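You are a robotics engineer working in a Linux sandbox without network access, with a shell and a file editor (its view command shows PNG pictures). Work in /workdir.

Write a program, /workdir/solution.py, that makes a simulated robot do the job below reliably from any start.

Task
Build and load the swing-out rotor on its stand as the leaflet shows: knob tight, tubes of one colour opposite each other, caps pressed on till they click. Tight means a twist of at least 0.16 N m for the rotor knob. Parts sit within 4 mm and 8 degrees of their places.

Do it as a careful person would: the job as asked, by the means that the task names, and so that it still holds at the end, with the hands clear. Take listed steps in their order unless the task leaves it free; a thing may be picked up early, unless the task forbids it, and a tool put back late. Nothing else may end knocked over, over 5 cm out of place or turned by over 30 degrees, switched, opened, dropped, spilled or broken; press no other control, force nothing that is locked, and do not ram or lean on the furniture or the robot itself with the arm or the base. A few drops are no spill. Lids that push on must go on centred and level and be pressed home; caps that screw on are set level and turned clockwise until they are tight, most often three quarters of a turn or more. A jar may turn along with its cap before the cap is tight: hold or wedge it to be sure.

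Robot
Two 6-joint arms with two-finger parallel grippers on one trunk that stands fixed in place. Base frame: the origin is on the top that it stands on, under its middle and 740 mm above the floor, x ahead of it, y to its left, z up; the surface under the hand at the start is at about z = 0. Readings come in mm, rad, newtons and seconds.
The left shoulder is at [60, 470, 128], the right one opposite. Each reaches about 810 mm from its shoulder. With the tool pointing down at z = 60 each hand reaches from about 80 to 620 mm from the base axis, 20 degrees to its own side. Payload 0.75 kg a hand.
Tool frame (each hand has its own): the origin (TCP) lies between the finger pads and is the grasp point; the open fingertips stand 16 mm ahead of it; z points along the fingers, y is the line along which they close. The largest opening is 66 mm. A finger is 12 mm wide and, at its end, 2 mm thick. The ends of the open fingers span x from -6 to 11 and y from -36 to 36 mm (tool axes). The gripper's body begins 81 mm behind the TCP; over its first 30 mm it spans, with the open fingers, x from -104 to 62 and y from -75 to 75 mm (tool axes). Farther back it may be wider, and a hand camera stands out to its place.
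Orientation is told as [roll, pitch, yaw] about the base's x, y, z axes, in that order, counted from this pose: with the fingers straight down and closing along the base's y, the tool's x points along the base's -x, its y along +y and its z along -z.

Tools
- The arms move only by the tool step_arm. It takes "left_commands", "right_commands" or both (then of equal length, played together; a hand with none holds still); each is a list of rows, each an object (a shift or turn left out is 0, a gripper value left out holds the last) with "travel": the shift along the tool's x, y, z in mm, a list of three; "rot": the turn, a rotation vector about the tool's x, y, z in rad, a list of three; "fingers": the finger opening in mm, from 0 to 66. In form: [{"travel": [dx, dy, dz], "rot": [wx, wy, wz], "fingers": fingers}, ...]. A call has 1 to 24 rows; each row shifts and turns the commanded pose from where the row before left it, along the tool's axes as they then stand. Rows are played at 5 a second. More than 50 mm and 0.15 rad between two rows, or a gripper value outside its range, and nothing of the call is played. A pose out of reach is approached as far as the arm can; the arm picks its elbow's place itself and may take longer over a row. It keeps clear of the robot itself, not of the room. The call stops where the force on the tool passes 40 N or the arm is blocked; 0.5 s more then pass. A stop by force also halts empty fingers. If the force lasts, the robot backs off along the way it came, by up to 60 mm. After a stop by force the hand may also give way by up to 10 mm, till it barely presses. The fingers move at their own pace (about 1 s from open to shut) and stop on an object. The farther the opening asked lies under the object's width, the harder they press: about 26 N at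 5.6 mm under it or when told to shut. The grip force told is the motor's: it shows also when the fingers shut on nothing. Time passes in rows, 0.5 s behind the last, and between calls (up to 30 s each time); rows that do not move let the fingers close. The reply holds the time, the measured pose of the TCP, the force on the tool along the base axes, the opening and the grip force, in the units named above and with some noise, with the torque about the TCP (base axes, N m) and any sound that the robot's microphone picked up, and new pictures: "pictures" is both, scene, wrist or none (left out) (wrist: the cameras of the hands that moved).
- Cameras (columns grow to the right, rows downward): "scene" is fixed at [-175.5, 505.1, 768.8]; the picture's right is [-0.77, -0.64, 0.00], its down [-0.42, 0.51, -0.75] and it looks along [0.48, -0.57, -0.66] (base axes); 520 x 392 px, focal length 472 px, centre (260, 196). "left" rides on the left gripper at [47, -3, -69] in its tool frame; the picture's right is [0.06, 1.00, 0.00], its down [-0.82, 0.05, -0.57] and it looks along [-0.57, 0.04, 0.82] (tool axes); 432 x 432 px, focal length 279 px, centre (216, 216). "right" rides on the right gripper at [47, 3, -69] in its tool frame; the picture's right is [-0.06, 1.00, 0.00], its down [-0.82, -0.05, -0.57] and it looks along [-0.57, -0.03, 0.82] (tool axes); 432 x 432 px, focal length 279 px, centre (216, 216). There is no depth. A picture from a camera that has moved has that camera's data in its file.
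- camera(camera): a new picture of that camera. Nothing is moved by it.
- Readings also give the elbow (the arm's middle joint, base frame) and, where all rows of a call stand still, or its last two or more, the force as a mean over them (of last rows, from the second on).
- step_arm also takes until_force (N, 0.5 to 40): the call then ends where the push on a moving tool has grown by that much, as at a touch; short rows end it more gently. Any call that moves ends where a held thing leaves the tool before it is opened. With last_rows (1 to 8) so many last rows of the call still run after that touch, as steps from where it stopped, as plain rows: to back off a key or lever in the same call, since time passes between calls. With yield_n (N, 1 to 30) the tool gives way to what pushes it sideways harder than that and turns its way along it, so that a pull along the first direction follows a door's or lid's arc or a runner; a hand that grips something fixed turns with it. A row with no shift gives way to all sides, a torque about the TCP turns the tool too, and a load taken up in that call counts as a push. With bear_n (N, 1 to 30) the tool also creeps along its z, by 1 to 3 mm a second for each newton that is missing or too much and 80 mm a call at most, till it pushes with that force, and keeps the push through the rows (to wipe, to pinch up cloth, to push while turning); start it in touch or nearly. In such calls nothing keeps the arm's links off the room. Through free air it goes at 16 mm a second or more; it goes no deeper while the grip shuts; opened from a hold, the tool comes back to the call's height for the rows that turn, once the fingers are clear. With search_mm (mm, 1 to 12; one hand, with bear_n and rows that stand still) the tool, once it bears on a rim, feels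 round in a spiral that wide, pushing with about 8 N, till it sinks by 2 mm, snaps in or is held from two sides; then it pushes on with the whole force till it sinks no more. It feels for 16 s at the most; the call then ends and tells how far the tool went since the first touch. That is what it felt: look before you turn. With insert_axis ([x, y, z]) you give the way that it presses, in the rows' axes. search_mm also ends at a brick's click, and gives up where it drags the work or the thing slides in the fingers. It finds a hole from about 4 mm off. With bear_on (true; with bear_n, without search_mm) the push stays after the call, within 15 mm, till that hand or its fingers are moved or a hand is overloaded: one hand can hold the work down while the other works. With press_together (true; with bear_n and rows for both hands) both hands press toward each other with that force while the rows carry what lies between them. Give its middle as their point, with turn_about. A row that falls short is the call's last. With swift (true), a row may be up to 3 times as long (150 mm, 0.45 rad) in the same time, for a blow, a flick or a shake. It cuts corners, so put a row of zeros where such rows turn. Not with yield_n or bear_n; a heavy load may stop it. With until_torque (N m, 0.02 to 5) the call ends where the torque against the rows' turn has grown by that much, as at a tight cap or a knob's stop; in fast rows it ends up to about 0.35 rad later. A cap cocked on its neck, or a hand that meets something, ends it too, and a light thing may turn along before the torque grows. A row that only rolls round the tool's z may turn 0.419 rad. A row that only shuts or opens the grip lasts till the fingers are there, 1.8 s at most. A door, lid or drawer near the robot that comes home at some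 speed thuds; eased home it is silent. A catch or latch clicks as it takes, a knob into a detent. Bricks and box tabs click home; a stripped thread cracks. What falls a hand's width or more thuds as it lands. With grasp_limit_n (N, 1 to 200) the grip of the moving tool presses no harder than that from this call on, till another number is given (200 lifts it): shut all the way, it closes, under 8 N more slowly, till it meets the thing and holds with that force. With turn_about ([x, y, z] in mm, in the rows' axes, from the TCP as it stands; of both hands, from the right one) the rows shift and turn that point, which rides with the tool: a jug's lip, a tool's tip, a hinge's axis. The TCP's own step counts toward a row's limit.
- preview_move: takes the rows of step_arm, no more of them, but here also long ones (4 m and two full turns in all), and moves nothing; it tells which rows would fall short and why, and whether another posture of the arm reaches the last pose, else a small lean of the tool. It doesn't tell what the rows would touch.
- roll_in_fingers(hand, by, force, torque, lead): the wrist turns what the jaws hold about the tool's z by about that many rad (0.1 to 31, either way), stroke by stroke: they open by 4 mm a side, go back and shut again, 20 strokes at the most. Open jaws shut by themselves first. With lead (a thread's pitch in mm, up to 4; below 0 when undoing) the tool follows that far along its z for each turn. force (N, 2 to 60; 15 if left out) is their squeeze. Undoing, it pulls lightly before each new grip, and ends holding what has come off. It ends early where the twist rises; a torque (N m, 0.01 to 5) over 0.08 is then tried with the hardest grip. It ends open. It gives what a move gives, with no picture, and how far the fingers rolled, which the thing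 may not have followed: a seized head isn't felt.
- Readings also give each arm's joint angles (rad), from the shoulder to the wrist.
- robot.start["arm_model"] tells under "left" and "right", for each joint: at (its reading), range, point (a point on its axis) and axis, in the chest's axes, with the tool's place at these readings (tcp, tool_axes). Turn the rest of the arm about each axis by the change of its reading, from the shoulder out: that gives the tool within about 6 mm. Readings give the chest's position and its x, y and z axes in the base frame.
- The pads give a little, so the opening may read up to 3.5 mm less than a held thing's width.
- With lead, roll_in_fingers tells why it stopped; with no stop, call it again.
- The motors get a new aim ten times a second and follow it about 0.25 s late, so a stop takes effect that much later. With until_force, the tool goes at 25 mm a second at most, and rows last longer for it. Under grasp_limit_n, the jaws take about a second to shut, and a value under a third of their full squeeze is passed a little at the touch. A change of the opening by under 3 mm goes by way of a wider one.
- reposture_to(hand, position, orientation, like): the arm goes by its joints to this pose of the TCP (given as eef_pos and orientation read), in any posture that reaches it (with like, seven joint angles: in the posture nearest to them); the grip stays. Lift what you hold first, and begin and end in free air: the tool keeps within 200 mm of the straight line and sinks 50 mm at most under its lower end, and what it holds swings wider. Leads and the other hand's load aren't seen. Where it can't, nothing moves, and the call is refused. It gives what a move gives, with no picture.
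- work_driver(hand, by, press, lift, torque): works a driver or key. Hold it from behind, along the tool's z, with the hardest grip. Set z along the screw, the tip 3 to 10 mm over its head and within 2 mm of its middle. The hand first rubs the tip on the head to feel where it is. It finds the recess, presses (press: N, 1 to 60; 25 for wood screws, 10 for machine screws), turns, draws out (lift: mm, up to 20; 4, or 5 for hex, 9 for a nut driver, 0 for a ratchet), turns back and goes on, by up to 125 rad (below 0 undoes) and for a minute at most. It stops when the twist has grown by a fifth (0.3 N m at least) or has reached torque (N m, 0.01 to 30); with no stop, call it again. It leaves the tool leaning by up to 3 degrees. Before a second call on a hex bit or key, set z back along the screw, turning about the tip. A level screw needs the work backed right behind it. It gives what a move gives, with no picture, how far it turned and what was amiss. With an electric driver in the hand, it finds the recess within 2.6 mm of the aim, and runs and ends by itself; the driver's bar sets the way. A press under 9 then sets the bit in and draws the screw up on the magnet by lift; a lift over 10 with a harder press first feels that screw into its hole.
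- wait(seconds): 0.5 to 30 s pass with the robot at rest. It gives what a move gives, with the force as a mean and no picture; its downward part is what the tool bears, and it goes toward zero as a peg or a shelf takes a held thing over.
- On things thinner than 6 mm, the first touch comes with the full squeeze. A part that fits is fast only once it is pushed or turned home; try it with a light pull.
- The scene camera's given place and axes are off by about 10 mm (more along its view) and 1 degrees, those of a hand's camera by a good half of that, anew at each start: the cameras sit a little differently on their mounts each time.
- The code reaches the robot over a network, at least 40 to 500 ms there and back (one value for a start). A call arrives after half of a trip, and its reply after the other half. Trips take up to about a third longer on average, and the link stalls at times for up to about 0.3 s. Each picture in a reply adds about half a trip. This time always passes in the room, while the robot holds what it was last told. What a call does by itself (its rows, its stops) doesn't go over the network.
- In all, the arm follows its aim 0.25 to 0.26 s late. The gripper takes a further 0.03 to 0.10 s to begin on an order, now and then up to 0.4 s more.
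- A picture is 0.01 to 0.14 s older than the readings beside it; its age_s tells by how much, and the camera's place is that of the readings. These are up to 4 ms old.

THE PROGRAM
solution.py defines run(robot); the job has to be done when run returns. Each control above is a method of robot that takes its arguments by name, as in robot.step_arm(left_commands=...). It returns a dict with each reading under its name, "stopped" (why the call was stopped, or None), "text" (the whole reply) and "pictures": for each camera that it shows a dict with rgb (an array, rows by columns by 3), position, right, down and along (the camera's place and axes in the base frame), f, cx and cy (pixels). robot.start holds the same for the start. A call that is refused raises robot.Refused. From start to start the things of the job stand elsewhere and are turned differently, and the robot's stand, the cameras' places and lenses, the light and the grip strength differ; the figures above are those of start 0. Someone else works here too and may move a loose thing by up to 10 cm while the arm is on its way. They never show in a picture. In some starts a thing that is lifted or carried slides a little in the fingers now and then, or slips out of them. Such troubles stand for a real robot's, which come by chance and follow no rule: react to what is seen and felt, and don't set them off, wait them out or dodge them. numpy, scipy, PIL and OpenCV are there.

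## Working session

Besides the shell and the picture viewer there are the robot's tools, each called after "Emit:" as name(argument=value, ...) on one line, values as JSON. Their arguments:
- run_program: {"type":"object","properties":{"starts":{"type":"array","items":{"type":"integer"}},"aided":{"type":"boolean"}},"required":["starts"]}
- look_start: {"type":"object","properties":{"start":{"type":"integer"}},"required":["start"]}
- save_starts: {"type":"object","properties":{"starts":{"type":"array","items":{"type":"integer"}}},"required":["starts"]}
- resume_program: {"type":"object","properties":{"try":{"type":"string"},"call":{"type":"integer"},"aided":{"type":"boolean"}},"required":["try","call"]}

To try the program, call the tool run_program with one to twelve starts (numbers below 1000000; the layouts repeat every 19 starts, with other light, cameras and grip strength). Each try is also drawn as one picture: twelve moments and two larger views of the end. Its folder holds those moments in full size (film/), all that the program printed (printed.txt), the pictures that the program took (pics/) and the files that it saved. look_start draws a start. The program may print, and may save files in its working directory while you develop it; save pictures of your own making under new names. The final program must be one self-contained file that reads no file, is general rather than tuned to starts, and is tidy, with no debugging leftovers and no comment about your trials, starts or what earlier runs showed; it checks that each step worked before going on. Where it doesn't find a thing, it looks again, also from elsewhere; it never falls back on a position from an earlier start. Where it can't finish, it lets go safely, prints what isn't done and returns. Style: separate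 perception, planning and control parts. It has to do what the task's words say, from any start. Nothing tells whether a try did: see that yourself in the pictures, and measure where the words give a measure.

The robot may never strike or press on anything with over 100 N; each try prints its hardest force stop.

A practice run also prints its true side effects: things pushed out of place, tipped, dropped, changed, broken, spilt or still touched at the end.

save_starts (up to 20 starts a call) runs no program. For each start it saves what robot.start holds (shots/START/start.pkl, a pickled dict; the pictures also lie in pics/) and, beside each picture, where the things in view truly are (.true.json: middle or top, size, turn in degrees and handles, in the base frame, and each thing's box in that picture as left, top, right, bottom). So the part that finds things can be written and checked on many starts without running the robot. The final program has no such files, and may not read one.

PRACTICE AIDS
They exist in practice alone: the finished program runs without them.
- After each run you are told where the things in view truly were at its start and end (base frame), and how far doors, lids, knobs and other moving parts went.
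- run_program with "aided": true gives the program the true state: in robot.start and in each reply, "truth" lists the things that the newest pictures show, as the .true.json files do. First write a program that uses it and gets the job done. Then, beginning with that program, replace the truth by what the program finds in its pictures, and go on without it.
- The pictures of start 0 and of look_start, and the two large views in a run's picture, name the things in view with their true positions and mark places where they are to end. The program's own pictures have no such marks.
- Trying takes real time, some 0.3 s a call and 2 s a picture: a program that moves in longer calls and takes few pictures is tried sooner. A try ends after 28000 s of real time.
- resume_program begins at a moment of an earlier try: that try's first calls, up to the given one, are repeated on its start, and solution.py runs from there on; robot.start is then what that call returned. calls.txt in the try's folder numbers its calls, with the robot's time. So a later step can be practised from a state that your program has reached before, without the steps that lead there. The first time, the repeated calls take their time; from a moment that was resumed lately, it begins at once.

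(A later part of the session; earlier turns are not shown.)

```bash
cd /workdir; cp -r src bak/src_021pre; cat src/00_head.py src/10_geometry.py src/20_shapes.py src/25_body.py
```

```text
"""Builds and loads a swing-out centrifuge rotor with two arms.

The file has five parts: geometry, perception, planning, control and the job itself.
Lengths are in mm, angles in rad, and poses are 4 x 4 matrices in the base frame.
"""
import itertools
import math
from contextlib import suppress
from dataclasses import dataclass, replace
from functools import cached_property

import cv2
import numpy as np
from scipy import sparse
from scipy.sparse.csgraph import connected_components, dijkstra
from scipy.spatial.distance import cdist
from scipy.spatial.transform import Rotation

# ======================================================================================
# Geometry: poses and arm kinematics
# ======================================================================================

DEG = math.pi / 180
UP = np.array([0.0, 0.0, 1.0])
SIDES = ("left", "right")


def shift(x=0.0, y=0.0, z=0.0):
    """Pure translations; the arguments may be arrays."""
    position = np.stack(np.broadcast_arrays(x, y, z), axis=-1)
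    result = np.zeros(position.shape[:-1] + (4, 4)) + np.eye(4)
    result[..., :3, 3] = position
    return result


def turn(axis, angle):
    """Pure rotations about "x", "y" or "z"; the angle may be an array."""
    i, j = {"x": (1, 2), "y": (2, 0), "z": (0, 1)}[axis]
    result = np.zeros(np.shape(angle) + (4, 4)) + np.eye(4)
    result[..., i, i] = result[..., j, j] = np.cos(angle)
    result[..., j, i] = np.sin(angle)
    result[..., i, j] = -result[..., j, i]
    return result


def make_pose(rotation, position):
    result = np.eye(4)
    result[:3, :3] = rotation
    result[:3, 3] = position
    return result


def inverse(pose):
    return make_pose(pose[:3, :3].T, -pose[:3, :3].T @ pose[:3, 3])


def apply(pose, points):
    """Carries points by a pose, or by each of a stack of poses."""
    points = np.asarray(points, float)
    if pose.ndim == 2:
        return points @ pose[:3, :3].T + pose[:3, 3]
    return points @ pose[:, :3, :3].transpose(0, 2, 1) + pose[:, None, :3, 3]


def nudge(pose, delta):
    """Shifts a pose by delta[:3] and turns it about its origin by the vector delta[3:]."""
    delta = np.asarray(delta, float)
    return make_pose(cv2.Rodrigues(delta[3:])[0] @ pose[:3, :3], pose[:3, 3] + delta[:3])


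def difference(pose, origin):
    """The nudge that leads from origin to pose."""
    spin = Rotation.from_matrix(pose[:3, :3] @ origin[:3, :3].T).as_rotvec()
    return np.r_[pose[:3, 3] - origin[:3, 3], spin]


def norm(vectors):
    return np.sqrt(np.sum(np.square(vectors), axis=-1))


def unit(vectors):
    vectors = np.asarray(vectors, float)
    return vectors / np.maximum(norm(vectors), 1e-9)[..., None]


def bearing(vector):
    return math.atan2(vector[1], vector[0])


def wrap(angle, period=2 * math.pi):
    return (angle + period / 2) % period - period / 2


def lean(pose):
    """The angle between a pose's z axis and the vertical."""
    return math.acos(float(np.clip(pose[2, 2], -1, 1)))


def levelled(pose, height):
    """A nearly upright pose made plumb about the point of its axis at that height."""
    return shift(*apply(pose, [0, 0, height]) - height * UP) @ turn("z", bearing(pose[:, 0]))


FINGERS_DOWN = turn("y", math.pi)


def hand_attitude(heading, tilt, roll=0.0):
    """Fingers down and rolled about the vertical, then tilted to point toward a heading."""
    return turn("z", heading) @ turn("y", -np.asarray(tilt)) @ turn("z", roll) @ FINGERS_DOWN


class Chain:
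    """Kinematics of one arm: waist, shoulder, elbow, forearm roll, wrist pitch, wrist roll."""

    LOWER = np.array([-3.0, -1.75, 0.33, -2.9, 0.22, -2.97])
    UPPER = np.array([3.0, 1.17, 3.00, 2.9, 2.12, 2.97])
    LINK = 300.0
    ELBOW_SETBACK = 59.55
    HAND_LENGTH = 199.75

    def __init__(self, shoulder, offsets=(0.0,) * 6):
        self.shoulder = shoulder
        self.offsets = np.array(offsets)

    def frames(self, joints):
        """Poses of the upper arm, the forearm and the tool."""
        q = np.moveaxis(joints + self.offsets, -1, 0)
        upper = self.shoulder @ turn("z", q[0]) @ turn("y", q[1])
        fore = upper @ shift(self.ELBOW_SETBACK, 0, self.LINK) @ turn("y", q[2] - math.pi / 2)
        wrist = fore @ shift(self.LINK) @ turn("x", q[3]) @ turn("y", q[4]) @ turn("x", q[5])
        return upper, fore, wrist @ shift(self.HAND_LENGTH) @ turn("y", math.pi / 2)

    def tool(self, joints):
        return self.frames(joints)[2]

    def solve(self, tool):
        """Joint angles for one tool pose or a stack of them (elbow up, wrist bent down)."""
        local = inverse(self.shoulder) @ tool
        x, y, z = np.moveaxis(local[..., :3, 3] - self.HAND_LENGTH * local[..., :3, 2], -1, 0)
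        upper, fore = math.hypot(self.ELBOW_SETBACK, self.LINK), self.LINK
        setback = math.atan2(self.ELBOW_SETBACK, self.LINK)
        cosine = np.clip((x * x + y * y + z * z - upper**2 - fore**2) / (2 * upper * fore), -1, 1)
        bend = np.arccos(cosine)
        waist = np.arctan2(y, x)
        rise = np.arctan2(np.hypot(x, y), z) - np.arctan2(fore * np.sin(bend), upper + fore * cosine)
        rest = turn("y", math.pi / 2 - rise - bend) @ turn("z", -waist) @ local @ turn("y", -math.pi / 2)
        joints = [waist, rise - setback, bend + setback,
                  np.arctan2(rest[..., 1, 0], -rest[..., 2, 0]),
                  np.arccos(np.clip(rest[..., 0, 0], -1, 1)),
                  np.arctan2(rest[..., 0, 1], rest[..., 0, 2])]
        return np.stack(joints, axis=-1) - self.offsets

    @classmethod
    def slack(cls, joints):
        """How far the joints stay from their limits; below 0 the pose is out of reach."""
        return np.minimum(joints - cls.LOWER, cls.UPPER - joints).min(axis=-1)

    def jacobian(self, joints):
        tools = self.tool(joints + np.vstack([np.zeros(6), 1e-5 * np.eye(6)]))
        return np.array([difference(tool, tools[0]) for tool in tools[1:]]).T / 1e-5


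class Readings:
    """Translates between one arm's raw readings and joint angles."""

    def __init__(self, start, side):
        self.side = side
        model = start["arm_model"][side]
        self.chain = Chain(shift(*np.add(model["point"][1], [0, 0, start["chest position"][2]])))
        mirror = model["axis"][0][2]
        self.signs = np.array([mirror, 1, 1, mirror, 1, mirror])

    def tool(self, reply):
        attitude = Rotation.from_euler("xyz", reply[self.side + "_orientation"]).as_matrix()
        return make_pose(attitude, reply[self.side + "_eef_pos"]) @ FINGERS_DOWN

    def joints(self, reply):
        """The coarsely told joint angles, sharpened by the finely told tool pose."""
        told = np.delete(reply[self.side + "_joint angles"], 2) * self.signs
        weight = np.array([10, 10, 10, 2000, 2000, 2000.0])
        system = np.vstack([self.chain.jacobian(told) * weight[:, None], 700 * np.eye(6)])
        error = np.r_[difference(self.tool(reply), self.chain.tool(told)) * weight, np.zeros(6)]
        return told + np.linalg.lstsq(system, error, rcond=None)[0]

    def posture_request(self, joints):
        tool = self.chain.tool(joints)
        attitude = Rotation.from_matrix((tool @ FINGERS_DOWN)[:3, :3]).as_euler("xyz")
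        return {"hand": self.side, "position": tool[:3, 3].tolist(), "orientation": attitude.tolist(),
                "like": np.insert(joints * self.signs, 2, 0.0).tolist()}


# ======================================================================================
# Geometry: the parts
# ======================================================================================

def ring(radius, height, count=28):
    """Points and tangents of a level circle, as rows of six numbers."""
    angle = (np.arange(count) + 0.5) * 2 * math.pi / count
    cosine, sine = np.cos(angle), np.sin(angle)
    return np.column_stack([radius * cosine, radius * sine, np.full(count, height), -sine, cosine, np.zeros(count)])


def line(start, end, spacing=7.0):
    """Points and tangents of a straight edge."""
    along = np.subtract(end, start)
    count = max(round(norm(along) / spacing), 1)
    return np.hstack([start + (np.arange(count)[:, None] + 0.5) / count * along, np.tile(unit(along), (count, 1))])


def loop(*corners):
    return np.vstack([line(a, b) for a, b in zip(corners, corners[1:] + corners[:1])])


def carry_edges(pose, edges):
    return np.hstack([apply(pose, edges[:, :3]), edges[:, 3:] @ pose[:3, :3].T])


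def crossing(start, along, low, high):
    """Where rays enter and leave a slab, as shares of their length."""
    along = np.where(np.abs(along) < 1e-9, 1e-9, along)
    first, second = (low - start) / along, (high - start) / along
    return np.minimum(first, second), np.maximum(first, second)


class Drum:
    """A solid cylinder about the z axis of its pose."""

    TAPER = 1.0  # the share of the radius that is left at the low end

    def __init__(self, radius, low, high, pose=np.eye(4)):
        self.radius, self.low, self.high = radius, low, high
        self.pose, self.inward = pose, inverse(pose)
        self.corners = apply(pose, np.vstack([ring(radius, low, 12), ring(radius, high, 12)])[:, :3])

    def flanks(self, eye):
        """The two straight edges of the silhouette."""
        eye = apply(self.inward, eye)
        half = math.acos(self.radius / max(norm(eye[:2]), self.radius))
        edge = line((self.radius * self.TAPER, 0, self.low), (self.radius, 0, self.high), min(0.7 * self.radius, 6.0))
        return np.vstack([carry_edges(self.pose @ turn("z", bearing(eye) + side), edge) for side in (-half, half)])

    def hides(self, points, eye, growth):
        start = apply(self.inward, points)
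        along = apply(self.inward, eye) - start
        enter, leave = crossing(start[:, 2], along[:, 2], self.low - growth, self.high + growth)
        squared = np.sum(along[:, :2] ** 2, axis=1) + 1e-9
        nearest = -np.sum(start[:, :2] * along[:, :2], axis=1) / squared
        spread = nearest**2 - (np.sum(start[:, :2] ** 2, axis=1) - (self.radius + growth) ** 2) / squared
        half = np.sqrt(np.maximum(spread, 0))
        return np.maximum(np.maximum(enter, nearest - half), 0) < np.minimum(np.minimum(leave, nearest + half), 1)

    def distance(self, points):
        local = apply(self.inward, points)
        sideways = norm(local[..., :2]) - self.radius
        lengthways = np.maximum(self.low - local[..., 2], local[..., 2] - self.high)
        return np.hypot(np.maximum(sideways, 0), np.maximum(lengthways, 0))


class Cone(Drum):
    """A drum whose outline runs to a point at its low end."""

    TAPER = 0.1

    def hides(self, points, eye, growth):
        return np.zeros(len(points), bool)


class ClearDrum(Cone):
    """A drum that takes up room but does not show."""

    def flanks(self, eye):
        return np.zeros((0, 6))


class Block:
    """A solid box along the axes of its pose."""

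    def __init__(self, corner, opposite, pose=np.eye(4)):
        self.low, self.high = np.minimum(corner, opposite), np.maximum(corner, opposite)
        self.inward = inverse(pose)
        self.corners = apply(pose, list(itertools.product(*zip(corner, opposite))))

    def flanks(self, eye):
        return np.zeros((0, 6))

    def hides(self, points, eye, growth):
        start = apply(self.inward, points)
        enter, leave = crossing(start, apply(self.inward, eye) - start, self.low - growth, self.high + growth)
        return np.maximum(enter.max(axis=1), 0) < np.minimum(leave.min(axis=1), 1)

    def distance(self, points):
        local = apply(self.inward, points)
        return norm(local - np.clip(local, self.low, self.high))


@dataclass(eq=False)
class Shape:
    """A kind of part. Its origin is the middle of its foot, and z is its axis."""

    name: str
    number: int
    radius: float
    height: float
    solids: list
    edges: list
    colour: str
    colour_points: list
    period: float = 0.0  # the turn after which it looks the same; 0 if it is round
    opaque: bool = True
    slopes: tuple = (0.0,)  # how steeply its axis may rise when it lies on its side
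    waist: float = 0.5  # the share of its height about which it looks most alike when turned end for end

    @cached_property
    def end_for_end(self):
        return shift(z=2 * self.waist * self.height) @ turn("y", math.pi)

    @cached_property
    def lying_poses(self):
        """How it can lie on its side with its middle over the origin."""
        poses = turn("y", math.pi / 2 - np.array(self.slopes)) @ shift(z=-self.height / 2)
        return shift(z=-apply(poses, np.vstack(self.edges)[:, :3])[..., 2].min(axis=1)) @ poses

    @cached_property
    def skin(self):
        """Points all over its outside."""
        eyes = np.array([(400, 0, -200), (-200, 350, 200), (-200, -350, 0)])
        return np.vstack([self.outline(eye)[::5, :3] for eye in eyes])

    def hides(self, points, eye, growth):
        return np.any([solid.hides(points, eye, growth) for solid in self.solids], axis=0)

    def outline(self, eye):
        """The edges that an eye sees, all in the part's own axes."""
        edges = np.vstack(self.edges + [solid.flanks(eye) for solid in self.solids])
        return edges[~self.hides(edges[:, :3], eye, -0.3)]


QUARTERS = turn("z", np.arange(4) * math.pi / 2)
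PIN_HEIGHT = 68.5
PIN_AXES = shift(z=PIN_HEIGHT) @ turn("x", np.array([-0.5, 0.5]) * math.pi)


def rotor_shape():
    solids, edges = [Drum(19, 12, 38)], [ring(19, 38)]
    for quarter in QUARTERS:
        solids.append(Block((0, -30, 0), (42, 30, 12), quarter))
        own = [line((42, -20, 12), (42, 20, 12)), line((8.4, -8.4, 38), (8.4, 8.4, 38), 5),
               carry_edges(shift(30, 30), ring(12, 12, 12)[:3])]
        for inner, outer in ((20.3, 28.8), (-20.3, -28.8)):
            solids += [Block((40, inner, 0), (83.5, outer, 10), quarter), Block((40, inner, 10), (65, outer, 20), quarter),
                       Block((78.5, inner, 10), (83.5, outer, 20), quarter)]
            own += [loop((near, inner, 20), (far, inner, 20), (far, outer, 20), (near, outer, 20))
                    for near, far in ((40, 64.5), (79, 83.5))]
            own += [line((42, y, 0), (83.5, y, 0)) for y in (inner, outer)]
            own += [line((83.5, y, 0), (83.5, y, 20)) for y in (inner, outer)] + [line((83.5, inner, 0), (83.5, outer, 0))]
        edges.append(carry_edges(quarter, np.vstack(own)))
    marks = apply(QUARTERS, [(28, 0, 12), (55, 24.5, 15), (55, -24.5, 15)]).reshape(-1, 3)
    return Shape("rotor", 1, 88, 38, solids, edges, "grey", marks, math.pi / 2)


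def tube_shape(colour, filled_to):
    solids = [Drum(10.6, 109.6, 120), ClearDrum(7.8, 20, 110), Drum(7, 22.7, filled_to), Cone(7, 1.5, 22.7)]
    return Shape(colour + " tube", 2, 10.5, 120, solids, [ring(10.6, 120, 20), ring(10.6, 109.6, 20), ring(7, filled_to, 8)],
                 colour, ring(4, 115, 4)[:, :3], slopes=(1.8 * DEG,))


STAND = Shape("stand", 1, 57.5, 134,
              [Drum(57.5, 0, 8), Drum(20, 8, 76.3), Block((-8, -8, 76), (8, 8, 112)), Drum(4.9, 114, 133)],
              [ring(57.5, 8, 48), ring(57.5, 0, 48), ring(20, 76.3), ring(4, 134, 10)]
              + [carry_edges(quarter, line((8, 8, 77), (8, 8, 111), 4)) for quarter in QUARTERS],
              "black", ring(42, 8, 12)[:, :3], math.pi / 2)
ROTOR = rotor_shape()
COLLAR = Shape("collar", 1, 16, 12, [Drum(15.9, 0, 12)], [ring(15.9, 12), ring(15.9, 0), ring(6.1, 12, 14)],
               "yellow", ring(11, 8, 6)[:, :3])
KNOB = Shape("knob", 1, 19, 28, [Drum(18.7, 12.5, 27.5), Drum(13, 0, 12.5)], [ring(18.6, 27.5), ring(18.7, 12.5)],
             "black", ring(11, 20, 6)[:, :3], slopes=(0, 24.5 * DEG), waist=0.71)
BUCKET = Shape("bucket", 4, 19, 90, [Drum(18.85, 0.3, 89.6)] + [Drum(3.4, 19, 28, axis) for axis in PIN_AXES],
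               [ring(18.85, 89.6), ring(18.85, 0.3), ring(16.4, 89.5, 16)]
               + [carry_edges(axis, ring(3.4, 28, 6)) for axis in PIN_AXES],
               "dark", line((0, 0, 0), (0, 0, 90), 15)[:, :3], math.pi)
ADAPTER = Shape("adapter", 4, 14.8, 99, [Drum(14.7, 0.3, 98.8)], [ring(14.7, 98.8), ring(14.7, 0.3), ring(9, 98.6, 14)],
                "yellow", line((0, 0, 0), (0, 0, 99), 16)[:, :3])
TUBES = (tube_shape("blue", 60.5), tube_shape("red", 90.5))
CAP = Shape("cap", 4, 22, 55, [Drum(21.3, 6.5, 54), Drum(22.3, 0, 6.5)], [ring(20.6, 54.4), ring(21.6, 6.6), ring(22.3, 0)],
            "milky", np.vstack([ring(10, height, 3) for height in (15, 30, 45)])[:, :3], opaque=False)
RACK = Shape("rack", 1, 90, 50, [Block((-84, -20, 0), (84, 20, 50))],
             [loop((-84, -20, 50), (84, -20, 50), (84, 20, 50), (-84, 20, 50))],
             "grey", line((-84, 14, 50), (84, 14, 50), 28)[:, :3], math.pi)
LEAFLET_SLANT = turn("y", 30 * DEG)
LEAFLET = Shape("leaflet", 1, 470, 266, [Block((0, -210, 0), (300, 210, 307), LEAFLET_SLANT)],
                [carry_edges(LEAFLET_SLANT, loop((0, -210, 7), (0, 210, 7), (0, 210, 307), (0, -210, 307)))],
                "grey", apply(LEAFLET_SLANT, line((0, -240, 100), (0, 240, 100), 80)[:, :3]), 2 * math.pi)
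WALL = Shape("wall", 2, 3000, 1500, [Block((0, -2000, 0), (1000, 2000, 1500))], [], "grey", [], opaque=False)


@dataclass(eq=False)
class Part:
    """One thing in the room."""

    shape: Shape
    pose: np.ndarray
    seat: "Part" = None  # what it has been mounted on
    fastened: bool = False  # screwed tight or clicked home

    @property
    def foot(self):
        return self.pose[:3, 3]

    @property
    def middle(self):
        return self.foot + self.pose[:3, 2] * self.shape.height / 2

    @property
    def top(self):
        return self.foot + self.pose[:3, 2] * self.shape.height

    @property
    def posture(self):
        return "lying" if abs(self.pose[2, 2]) < 0.7 else "upright" if self.pose[2, 2] > 0 else "inverted"

    @property
    def perched(self):
        """Whether it rests on something else than the table or the rack's floor."""
        if self.posture == "lying":
            rests = [Part(self.shape, pose) for pose in self.shape.lying_poses]
            return all(abs(self.pose[2, 2] - rest.pose[2, 2]) > 0.07 or self.middle[2] > rest.middle[2] + 3 for rest in rests)
        return abs(self.pose[2, 2]) < 0.99 or self.middle[2] > self.shape.height / 2 + 8

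    @property
    def size(self):
        """The radius of a ball about the middle that holds the part."""
        return math.hypot(self.shape.radius, self.shape.height / 2)

    def hides(self, points, eye):
        inward = inverse(self.pose)
        return self.shape.hides(apply(inward, points), apply(inward, eye), 0.7)

    def distance(self, points):
        local = apply(inverse(self.pose), points)
        return np.min([solid.distance(local) for solid in self.shape.solids], axis=0)


# The leaflet's steps in order: the parts, what carries them, and where they belong in its axes.
# Where a step has two kinds of parts, they take turns round the stand.
LEAFLET_STEPS = [
    ((ROTOR,), STAND, [shift(z=76.3)]),
    ((COLLAR,), ROTOR, [shift(z=38)]),
    ((KNOB,), COLLAR, [shift(z=12)]),
    ((BUCKET,), ROTOR, QUARTERS @ shift(71.7, 0, 12.9 - PIN_HEIGHT)),
    ((ADAPTER,), BUCKET, [shift(z=3.5)]),
    (TUBES, ADAPTER, [shift(z=5.5)]),
    ((CAP,), BUCKET, [shift(z=81)]),
]


@dataclass(eq=False)
class Place:
    """Where a part belongs on its seat or, without a seat, where it is put on the table."""

    shape: Shape
    seat: Part
    offset: np.ndarray
    stopover: bool = False  # the part only waits here to be taken on

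    @property
    def pose(self):
        return self.seat.pose @ self.offset if self.seat else self.offset

    def lent_to(self, shape):
        """This place as a stopover for a tube of either colour, or None."""
        return replace(self, shape=shape, stopover=True) if shape in TUBES and self.shape in TUBES else None

    def turned(self, angle):
        return replace(self, offset=self.offset @ turn("z", angle))


class Trouble(Exception):
    """A step did not work out."""


class NoWay(Trouble):
    """A move was not begun, because it cannot be made."""


class Slip(Trouble):
    """The held part has left the fingers."""


class Outdated(Trouble):
    """A part was found to rest otherwise than planned for; nothing else has changed."""


# ======================================================================================
# Geometry: the robot's body
# ======================================================================================

WIDE_OPEN = 66.0
PINCH_POINT = np.array([2.5, 0, 8])  # the middle of the finger pads in tool axes

# Balls (x, y, z, radius) that cover the links, with room to spare everywhere but at the fingers.
FINGER_BALLS = np.array([(1, 1, 14, 2), (6, 1, 14, 2), (-0.5, 3, 7, 3.5), (6.5, 3, 7, 3.5), (-2, 4.5, -1, 5.5), (7, 4.5, -1, 5.5),
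                         (-5, 7, -12, 8), (9, 7, -12, 8), (-9, 9, -25, 11), (11, 9, -25, 11),
                         (-15, 12, -41, 14), (15, 12, -41, 14), (-17, 13, -60, 17), (17, 13, -60, 17)])
HAND_BALLS = np.array([(x, y, -87, 23) for x in (-17, 12) for y in (-62, -31, 0, 31, 62)]
                      + [(-95, 0, -112, 38), (-55, 0, -115, 35), (50, 0, -82, 22), (0, 0, -120, 40),
                         (0, 0, -155, 46), (0, 0, -200, 42)])
FOREARM_BALLS = np.array([(x, 0, 0, 40) for x in range(45, 300, 45)])
UPPER_ARM_BALLS = np.array([(0, 0, z, 38) for z in (160, 200, 240)]
                           + [(x, y, z, r) for x, z, r in ((10, 285, 30), (60, 300, 34)) for y in (-30, 30)])
ARM_BASES = shift(60, np.array([-470, 470]))
TRUNK = Shape("trunk", 1, 600, 900,
              [Drum(52, 0, 45), Drum(34, 0, 95), Drum(22, 0, 900, shift(3, 0, 70) @ turn("y", -17 * DEG))]
              + [solid for base in ARM_BASES for solid in (Drum(102, 0, 22, base), Block((-260, -100, 0), (0, 100, 22), base),
                                                           Drum(68, 0, 160, base), Block((-260, -60, 0), (0, 60, 80), base))],
              [], "dark", [])
# The room that the robot's own controller keeps free round the bases of its arms.
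BERTH = Shape("berth", 1, 600, 102, [Drum(radius, 0, height, base) for base in ARM_BASES
                                     for radius, height in ((117, 85), (104, 102))], [], "dark", [])


@dataclass
class Balls:
    centres: np.ndarray
    radii: np.ndarray

    def hides(self, points, eye):
        along = points - eye
        share = np.clip((self.centres - eye) @ along.T / np.sum(along**2, axis=1), 0, 1)
        return np.any(norm(eye + share[..., None] * along - self.centres[:, None]) < self.radii[:, None], axis=0)

    def distance(self, points):
        return np.min(cdist(points, self.centres) - self.radii, axis=1)


def arm_balls(chain, joints, opening):
    """The balls of an arm in one posture, or in each of a stack of postures."""
    upper, fore, tool = chain.frames(joints)
    finger = FINGER_BALLS + [0, opening / 2, 0, 0]
    links = [(tool, finger), (tool, finger * [1, -1, 1, 1]), (tool, HAND_BALLS), (fore, FOREARM_BALLS), (upper, UPPER_ARM_BALLS)]
    return Balls(np.concatenate([apply(frame, balls[:, :3]) for frame, balls in links], axis=-2),
                 np.concatenate([balls[:, 3] for _, balls in links]))
```

```bash
cd /workdir; cat src/48_scene.py; cat dev/shim.py dev/drops.py build.sh dev/ed.py
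```

```text
# ======================================================================================
# Perception: keeping track of the table
# ======================================================================================

POSTURES = {"upright": (ADAPTER, BUCKET, ROTOR, *TUBES, COLLAR, KNOB, CAP),
            "lying": (ADAPTER, BUCKET, *TUBES, COLLAR, KNOB, CAP),
            "inverted": (KNOB, CAP),
            "tumbled": (ADAPTER, BUCKET, ROTOR, *TUBES, COLLAR, KNOB, CAP)}
NEIGHBOUR_PATCH = Shape("neighbour's patch", 1, 3000, 80, [Block((-1000, 440, 0), (1000, 1000, 80))], [], "grey", [], opaque=False)
PLAY = {ROTOR: turn("z", np.arange(-8, 9) * DEG),
        BUCKET: shift(*np.meshgrid([0, -2, 2, -4, 4, -6, 6], [0, -1.7, 1.7])).reshape(-1, 4, 4)}


def sits_right(pose, place):
    """Whether a part in this pose is in its place, or rests there waiting to be fastened."""
    offset = Part(place.shape, pose).top - Part(place.shape, place.pose).top
    unfastened_rise = {KNOB: 6, CAP: 2}.get(place.shape, 0)
    return norm(offset[:2]) < 5.5 and -3.5 < offset[2] < 3.5 + unfastened_rise and lean(pose) < 6 * DEG


class Scene:
    """What is known of the table."""

    KINDS = POSTURES["upright"]

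    def __init__(self, models):
        self.models = models
        self.things = [Part(TRUNK, np.eye(4))]
        self.stand = None
        self.spots = table_grid((-70, 720), (-760, 420)).reshape(-1, 3)  # where parts are looked for
        self.floor = self.spots  # where parts may be put down
        self.hints = []  # sightings of missing parts that need a closer look, the best first

    def all_of(self, *shapes):
        return [thing for thing in self.things if thing.shape in shapes]

    def loose(self, *shapes):
        return [part for part in self.all_of(*shapes or self.KINDS) if part.seat is None]

    def mounted(self, *shapes):
        return [part for part in self.all_of(*shapes) if part.seat or part is self.stand]

    def missing(self):
        return [shape for shape in self.KINDS if len(self.all_of(shape)) < shape.number]

    def unfastened(self):
        return [part for part in self.mounted(KNOB, CAP) if not part.fastened]

    def rotor_skew(self):
        """How far the rotor stands turned from the middle of its play on the stand."""
        return wrap(bearing(self.mounted(ROTOR)[0].pose[:, 0]) - bearing(self.stand.pose[:, 0]), STAND.period)

    def places(self, step):
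        """All places that a step of the leaflet has so far."""
        shapes, carrier, offsets = step
        places = []
        for seat in self.mounted(carrier):
            quarter = round((bearing(seat.foot - self.stand.foot) - wrap(bearing(self.stand.pose[:, 0]), STAND.period)) / STAND.period)
            places += [Place(shapes[quarter % len(shapes)], seat, offset) for offset in offsets]
        return places

    def open_places(self):
        """The empty places of the first step of the leaflet that has any."""
        for step in LEAFLET_STEPS:
            places = [place for place in self.places(step)
                      if all(norm(part.foot - place.pose[:3, 3]) > 30 for part in self.mounted(place.shape))]
            if places:
                return places
        return []

    def place_of(self, part):
        places = [place for step in LEAFLET_STEPS for place in self.places(step) if place.shape is part.shape]
        return min(places, key=lambda place: norm(place.pose[:3, 3] - part.foot))

    def riders(self, part):
        return [thing for thing in self.things if thing.seat is part]

    def move(self, part, pose):
        """Gives a part a new pose and takes along what is mounted on it."""
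        for rider in self.riders(part):
            self.move(rider, pose @ inverse(part.pose) @ rider.pose)
        part.pose = pose

    def learn(self, views):
        """Calibrates the arms and finds the room and the parts in a first round of pictures."""
        landmarks = Landmarks(views)
        calibrate(self.models, views, [landmarks], (20, 10, 5, 3, 2, 1, 1, 0.7, 0.5, 0.5))
        for model in self.models:
            learn_table_colour(model, views)
        stands = search(STAND, "upright", self.spots, views, self.things, 3, level=5)
        if not stands or stands[0].support < CONVINCING:
            raise Trouble("the stand was not found")
        self.stand = stands[0].part
        leaflet = find_leaflet(self.stand, landmarks.sure_points(), views)
        walls = find_walls(leaflet, views)
        self.things += [self.stand, leaflet, *walls, Part(NEIGHBOUR_PATCH, shift(y=self.stand.foot[1]))]
        for shapes, level in ((self.KINDS[:3], 5), (self.KINDS, 0.5)):
            self.find(shapes, views, ["upright"], level)
            standing = self.all_of(STAND, ROTOR, BUCKET, ADAPTER, COLLAR, KNOB)
            calibrate(self.models, views, [landmarks, Outlines(views, standing, self.things)], (3, 2, 1, 0.5, 0.5))
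        leaflet.pose = find_leaflet(self.stand, landmarks.sure_points(), views).pose
        for wall, refound in zip(walls, find_walls(leaflet, views)):
            wall.pose = refound.pose
        self.update(views)
        spots, sights = self.spots[self.spots[:, 0] > 60][::3], [Sight(view, [leaflet]) for view in views]
        self.floor = spots[colour_share(spots[:, None] + ring(25, 0, 6)[:, :3], "table", sights) > 0.45]

    def update(self, views, examined=()):
        """Forgets the loose parts that are not clearly seen in their places, and looks for all that are missing."""
        doubted = []
        for part in self.loose():
            fit = self.fit_loose(part, views_of(part, views))
            if fit.evidence > 25:
                part.pose = fit.pose
                if fit.support < CERTAIN:
                    note('gone', part.shape.name, part.middle, fit.support, fit.evidence)  #dbg
                    self.things.remove(part)
                    doubted += [part] * bool(fit.support > CONVINCING - 0.05)
        for rotor in self.mounted(ROTOR):
            self.refit_mounted(rotor, views_of(rotor, views))
        for shape in self.KINDS:
            for place in self.open_places():
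                part, place = Part(shape, place.pose), place if place.shape is shape else place.lent_to(shape)
                if place and shape in self.missing() and self.settle_on(part, place, views_of(part, views), CONVINCING):
                    self.things.append(part)
        self.find(self.KINDS, views)
        self.admit(doubted)
        self.admit(hint.part for hint in self.hints
                   if hint.support > CONVINCING and any(norm(point - hint.part.middle) < 40 for point in examined))
        self.follow_rack(views)

    def find(self, shapes, views, postures=POSTURES, level=0.5):
        """Adds the missing parts that the views show for certain, and keeps all sightings as hints."""
        self.hints = []
        for posture, shape in itertools.product(postures, shapes):
            wanted = shape.number - len(self.all_of(shape))
            if wanted and shape in POSTURES[posture]:
                sightings = search(shape, posture, self.spots, views, self.things, wanted + 2, level)
                unrivalled = CERTAIN + 0.1 * (shape is KNOB)  # the knob looks much alike in all postures
                self.admit(sighting.part for sighting in sightings if sighting.support > unrivalled)
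                self.hints += sightings
        self.hints.sort(key=lambda hint: -hint.support)
        self.admit(hint.part for hint in self.hints if hint.support > CERTAIN)
        self.hints.sort(key=lambda hint: -hint.merit)

    def admit(self, parts):
        for part in filter(self.could_be, parts):
            self.things.append(part)

    def could_be(self, part):
        """Whether such a part is missing and the known things leave room for it."""
        return part.shape in self.missing() and unoccupied(part.shape, part.middle, self.things)

    def follow_rack(self, views):
        racked = [tube for tube in self.loose(*TUBES) if tube.posture == "upright" and not tube.perched]
        if any(all(rack.distance(tube.foot) > 0 for rack in self.all_of(RACK)) for tube in racked) or len(racked) == 4:
            self.things[:] = [thing for thing in self.things if thing.shape is not RACK] + [find_rack(racked, views)]

    def unseen_floor(self, views):
        """The free spots of the table that too few of the views show."""
        spots = self.spots[::23] + [0, 0, 20]
        spots = spots[np.min([thing.distance(spots) for thing in self.things], axis=0) > 12]
        sightings = np.zeros(len(spots))
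        for view in views:
            sight = Sight(view, self.things)
            rows = sight.rows(spots)
            sightings[rows] += sight.shows(*view.project(spots[rows]))
        return spots[sightings < 3]

    def others(self, part):
        return [thing for thing in self.things if thing is not part]

    def fit_loose(self, part, views):
        return fit_either_way(part, views, self.others(part))

    def vanished(self, views):
        """The loose parts whose places these views show empty."""
        fits = [(part, fit_resting(part, views, self.things)) for part in self.loose()]
        return [part for part, fit in fits if fit.evidence > 40 and fit.support < 0.22]

    def fit_held(self, part, tool, views):
        """Fits a part in the fingers, where it may have slid down, spun, or swung about the pinch."""
        pinch = tool @ shift(*PINCH_POINT)
        others = self.others(part)

        def fit_from(guess, slack=4.0):
            return fit_part(Part(part.shape, guess), views, others, [2, 0.7, 2, 0.02, 0.1, 0.03], pinch, slack)

        def merit(fit):
            return fit.support + 0.25 * part.shape.opaque * colour_agreement(Part(part.shape, fit.pose), views, others)

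        slips = [shift(z=-slide) @ pinch @ turn("y", swing * DEG) @ inverse(pinch) @ part.pose
                 for slide in (-6, -3, 0, 3, 6, 9, 12, 16) for swing in (0, -3, 3, -6, 6, -10, 10, -15, 15, -21, 21, -28, 28)]
        steady = fit_from(part.pose)
        slipped = max(map(fit_from, ranked_variants(part, slips, views, others)[:4]), key=merit)
        fit = slipped if merit(slipped) > merit(steady) + 0.06 and slipped.support > steady.support else steady
        if part.shape.period:
            fit = fit_from(best_variant(part, fit.pose @ turn("z", np.arange(-24, 25, 2) * DEG), views, others), 1.0)
        return fit

    def refit_mounted(self, part, views):
        """Follows a mounted part, and the parts that carry it, within their play."""
        if part.seat not in (None, self.stand):
            self.refit_mounted(part.seat, views)
        others = self.others(part)
        guess = Part(part.shape, best_variant(part, part.pose @ PLAY.get(part.shape, np.eye(4)[None]), views, others))
        spread = [1, 1, 0.3, 0, 0, 0.02 * (part.shape.period > 0)]
        fit = fit_part(guess, views, others, spread, shift(*guess.top), 3.0)
        note('  seat', part.shape.name, difference(fit.pose, part.pose) * U6, fit.support, fit.evidence)  #dbg
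        if fit.support > CONVINCING and fit.evidence > 25:
            self.move(part, fit.pose)

    def sighting_at(self, place, views, others):
        """The best fit of a part in a place, or perched above it."""
        part = Part(place.shape, place.pose)
        raised = best_variant(part, shift(z=np.arange(0, 42, 3)) @ part.pose, views, others)
        home, perched = (fit_part(Part(part.shape, guess), views, others, [2, 2, 4, 0.03, 0.03, 0.05], shift(*part.top), 5)
                         for guess in (part.pose, raised))
        fit = perched if perched.support > home.support + 0.1 else home
        note(' SETTLE', part.shape.name, Part(part.shape, fit.pose).top - part.top, lean(fit.pose) / DEG, fit.support, fit.evidence); snap('done', views[:2], part.shape, fit.pose, others)  #dbg
        return fit

    def settle_on(self, part, place, views, least_support):
        """Looks for a part at a place. If it is seen, it gets its pose and, if it sits right, its seat."""
        self.refit_mounted(place.seat, views)
        others = self.others(part)
        fit = self.sighting_at(place, views, others)
        if fit.support < least_support or fit.evidence < 15:
            return False
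        if part.shape in TUBES and colour_agreement(Part(part.shape, fit.pose), views, others) < 0.4:
            return False
        if part.shape is ADAPTER and bore_evidence(Part(ADAPTER, fit.pose), views, others) < -3:
            fit.pose = fit.pose @ ADAPTER.end_for_end
        part.seat = place.seat if sits_right(fit.pose, place) and not place.stopover else None
        part.pose = levelled(fit.pose, part.shape.height) if sits_right(fit.pose, place) else fit.pose
        return True

    def askew(self, views):
        """The mounted parts that these views show out of their places."""
        parts = []
        for part in self.mounted(ROTOR, KNOB, BUCKET, CAP):
            self.refit_mounted(part.seat, views)
            fit = self.sighting_at(self.place_of(part), views, self.others(part))
            if fit.support < 0.35 or not sits_right(fit.pose, self.place_of(part)):
                parts.append(part)
        return parts




# ---- development shim ----
import pickle as _pk, time as _time, traceback as _tb, zlib as _z
class _Rec:
    def __init__(s,r):
        s._r=r;s.start=r.start;s.Refused=r.Refused;s.f=open('log.pkl','wb');s.n=0;s._dump('start',{},r.start)
    def _dump(s,name,kw,o):
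        o=dict(o);P={}
        for k,p in (o.get('pictures') or {}).items():
            p=dict(p);p['rgb']=cv2.imencode('.webp',np.ascontiguousarray(p['rgb']),[cv2.IMWRITE_WEBP_QUALITY,101])[1];P[k]=p
        o['pictures']=P;_pk.dump((name,kw,o),s.f);s.f.flush()
    def __getattr__(s,name):
        def call(**kw):
            _checkpoint(s.n)
            try: o=getattr(s._r,name)(**kw)
            except s.Refused as e:
                print('  !! refused',name,e);raise
            s.n+=1;s._dump(name,kw,o);s.last=o
            ex=[l[:260] for l in o['text'].split('\n') if not l.startswith(('left_','right_','clock','chest','left joints','right joints','hardest','stops so'))]
            if ex: print('  !!',s.n,name,ex)
            return o
        return call
def note(*a):
    print(f'[{_REC.n} {_time.time()-_T0:.0f}s]',*[' '.join(f'{y:.1f}' for y in x.ravel()).join('()') if isinstance(x,np.ndarray) else f'{x:.2f}' if isinstance(x,float) else str(x).replace('np.float64','') for x in a])
U6=np.array([1,1,1,1/DEG,1/DEG,1/DEG])
def snap(tag,views,shape,pose,others,size=256):
    if not views: return
    p=Part(shape,pose);R=[];others=[o for o in others if o.shape is not shape or norm(o.middle-p.middle)>15]
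    for v in views:
        uv,d=v.project(p.middle);h=min(max(p.size*1.2,45)*v.focal/max(d,20),216);uv=np.clip(uv,h,432-h);k=size/2/h
        A=np.array([[k,0,size/2-k*uv[0]],[0,k,size/2-k*uv[1]]])
        im=cv2.warpAffine(v.rgb,A,(size,size),flags=cv2.INTER_CUBIC);im=(255*(im/255.)**.7).astype(np.uint8)
        for q in visible_outline(shape,pose,v,in_the_way(p,others,v))[1]: cv2.circle(im,tuple(np.round((A@np.r_[q,1])*16).astype(int).tolist()),12,(255,0,255),-1,cv2.LINE_AA,4)
        im=im[::-1,::-1,::-1].copy();cv2.putText(im,f'{_REC.n} {tag}',(2,size-4),0,.45,(0,255,255),1,cv2.LINE_AA);R.append(im)
    cv2.imwrite(f's{_REC.n:04}_{tag}_{shape.name[:3]}.jpg',np.vstack(R))
_JOB=None;_CK=open('state.pkl','wb');_floor=[None]
_init=Job.__init__
def _init2(s,r):
    global _JOB
    _init(s,r);_JOB=s
Job.__init__=_init2
def _checkpoint(n):
    j=_JOB
    if j is None or j.scene.stand is None: return
    ix=lambda p:j.scene.things.index(p) if p in j.scene.things else None
    S=dict(n=n,things=[(p.shape.name,p.pose,ix(p.seat),{k:v for k,v in vars(p).items() if k not in('shape','pose','seat')}) for p in j.scene.things],
      arms=[dict(errors=a.model.errors,told=a.model.told_mount,colour=a.model.table_colour,terms=a.lags.terms,doubt=a.lags.doubt,load=ix(a.load),v={k:getattr(a,k) for k in('way','hold','command','command_known','relabel')}) for a in j.arms])
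    if _floor[0] is not j.scene.floor: _floor[0]=j.scene.floor;S['floor']=j.scene.floor.astype(np.int16)
    _pk.dump(S,_CK);_CK.flush()
def _restore(robot,S):
    robot.n=S['n']
    robot.start.setdefault('arm_model',S['start']['arm_model'])
    st=robot.start;robot.start=S['start'];j=Job(robot);robot.start=st
    SH={s.name:s for s in list(globals().values())+list(TUBES) if isinstance(s,Shape)}
    j.scene.things[:]=[Part(SH[t[0]],t[1]) for t in S['things']]
    for p,t in zip(j.scene.things,S['things']): p.seat=None if t[2] is None else j.scene.things[t[2]];vars(p).update(t[3])
    j.scene.stand=j.scene.all_of(STAND)[0];j.scene.floor=S['floor']*1.
    for a,d in zip(j.arms,S['arms']):
        a.model.set_errors(d['errors']);a.model.table_colour=d['colour'];a.lags.terms=d['terms'];a.lags.doubt=d['doubt'];a.load=None if d['load'] is None else j.scene.things[d['load']];vars(a).update(d['v']);a._read(st)
    return j
_T0=_time.time()
Job.MOST_TROUBLES=6
np.set_printoptions(suppress=True,linewidth=200)
_run=run
def run(robot):
    global _REC
    _REC=_Rec(robot)
    try: _run(_REC)
    except BaseException as e: print('CRASH',' < '.join(f'{f.name}:{f.lineno}' for f in _tb.extract_tb(e.__traceback__)[::-1]),repr(e))
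    print('real',round(_time.time()-_T0),'cpu',round(_time.process_time()),'MB',__import__('resource').getrusage(0).ru_maxrss//1024)
    print(' '*2600)

# ---- deliberate drops (development only) ----
_NAME={'rotor':ROTOR,'brass collar':COLLAR,'rotor knob':KNOB,'rotor bucket':BUCKET,'tube adapter':ADAPTER,'red sample tube':TUBES[1],'blue sample tube':TUBES[0],'bucket cap':CAP}
_D=dict(rng=None,left=None,truth={},noway=0,dropped=[])
DROP_P=0.22
_grasp=Hands.grasp
def _grasp2(s,way):
    _D['left']=None;_grasp(s,way)
    if _D['rng'] is None: _D['rng']=np.random.default_rng(int(way.arm.robot.start['pictures']['scene']['rgb'].sum()))
    if way.part.seat is None and _D['rng'].random()<DROP_P and way.part.posture=='upright': _D['left']=int(_D['rng'].integers(2,28))
Hands.grasp=_grasp2
_step=Arm._step
def _step2(s,rows,**o):
    cut=None
    if s.load and s.load.seat is None and _D['left'] is not None:
        k=_D['left'];_D['left']-=len(rows)
        if k<len(rows):
            cut=s.joints-s.command;rows=[dict(r) for r in rows[:k+3]];rows[k]['fingers']=min(s.opening+9,66.);rows=(rows+[s.STILL]*3)[:24];_D['left']=None;note('NB drop',s.load.shape.name)
    try: _step(s,rows,**o)
    finally:
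        if cut is not None: s.reply=dict(s.reply,stopped='drop');s.command=s.joints-cut;s.command_known=False
        if s.reply['pictures']:
            for t in s.reply.get('truth') or []: _D['truth'][(t['name'],*np.round(np.array(t['centre'])/6))]=t
Arm._step=_step2
_stock=Job.take_stock
def _stock2(s):
    _D['truth']={};_stock(s);T=[t for t in _D['truth'].values() if t['name'] in _NAME];out=[]
    for t in T:
        P=[p for p in s.scene.all_of(_NAME[t['name']]) if norm(p.middle-t['centre'])<13]
        bad=not P or abs(lean(P[0].pose)/DEG-t['tilt'])>12 and t['name']!='brass collar'
        if bad or t['tilt']>8: out.append(('MISS ' if bad else 'ok ')+f"{_NAME[t['name']].name[:3]}{[int(x) for x in t['centre']]}t{t['tilt']}".replace(' ',''))
    out+=[f'PHANTOM {p.shape.name} {p.middle.round()}' for p in s.scene.loose() if T and p.shape is not CAP and not any(norm(p.middle-t['centre'])<13 for t in T)]
    for o in out: note('NB',o)
Job.take_stock=_stock2
_next=Job.next_transfer
def _next2(s):
    try: return _next(s)
    except NoWay as e: print('GIVE UP',e);return None
Job.next_transfer=_next2
_work=Job.work
def _work2(s): s.MOST_TROUBLES=16;s.MOST_STEPS=100;_work(s)
Job.work=_work2
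#!/bin/bash
cd /workdir
if [ "$1" = final ]; then cat src/*.py | grep -v '#dbg$' > solution.py; else cat src/*.py $1 dev/shim.py > solution.py; fi
python -m py_compile solution.py && wc -l solution.py
def sub(f,*pairs):
    import glob
    f=glob.glob(f'/workdir/src/{f}*')[0] if f.isdigit() else f
    s=open(f).read()
    for a,b in zip(pairs[::2],pairs[1::2]):
        assert a in s,(f,a);s=s.replace(a,b)
    open(f,'w').write(s)
def between(f,a,b,new):
    import glob
    f=glob.glob(f'/workdir/src/{f}*')[0] if f.isdigit() else f
    s=open(f).read();i=s.index(a);j=s.index(b,i+1) if b else len(s)
    open(f,'w').write(s[:i]+new+s[j:])
```

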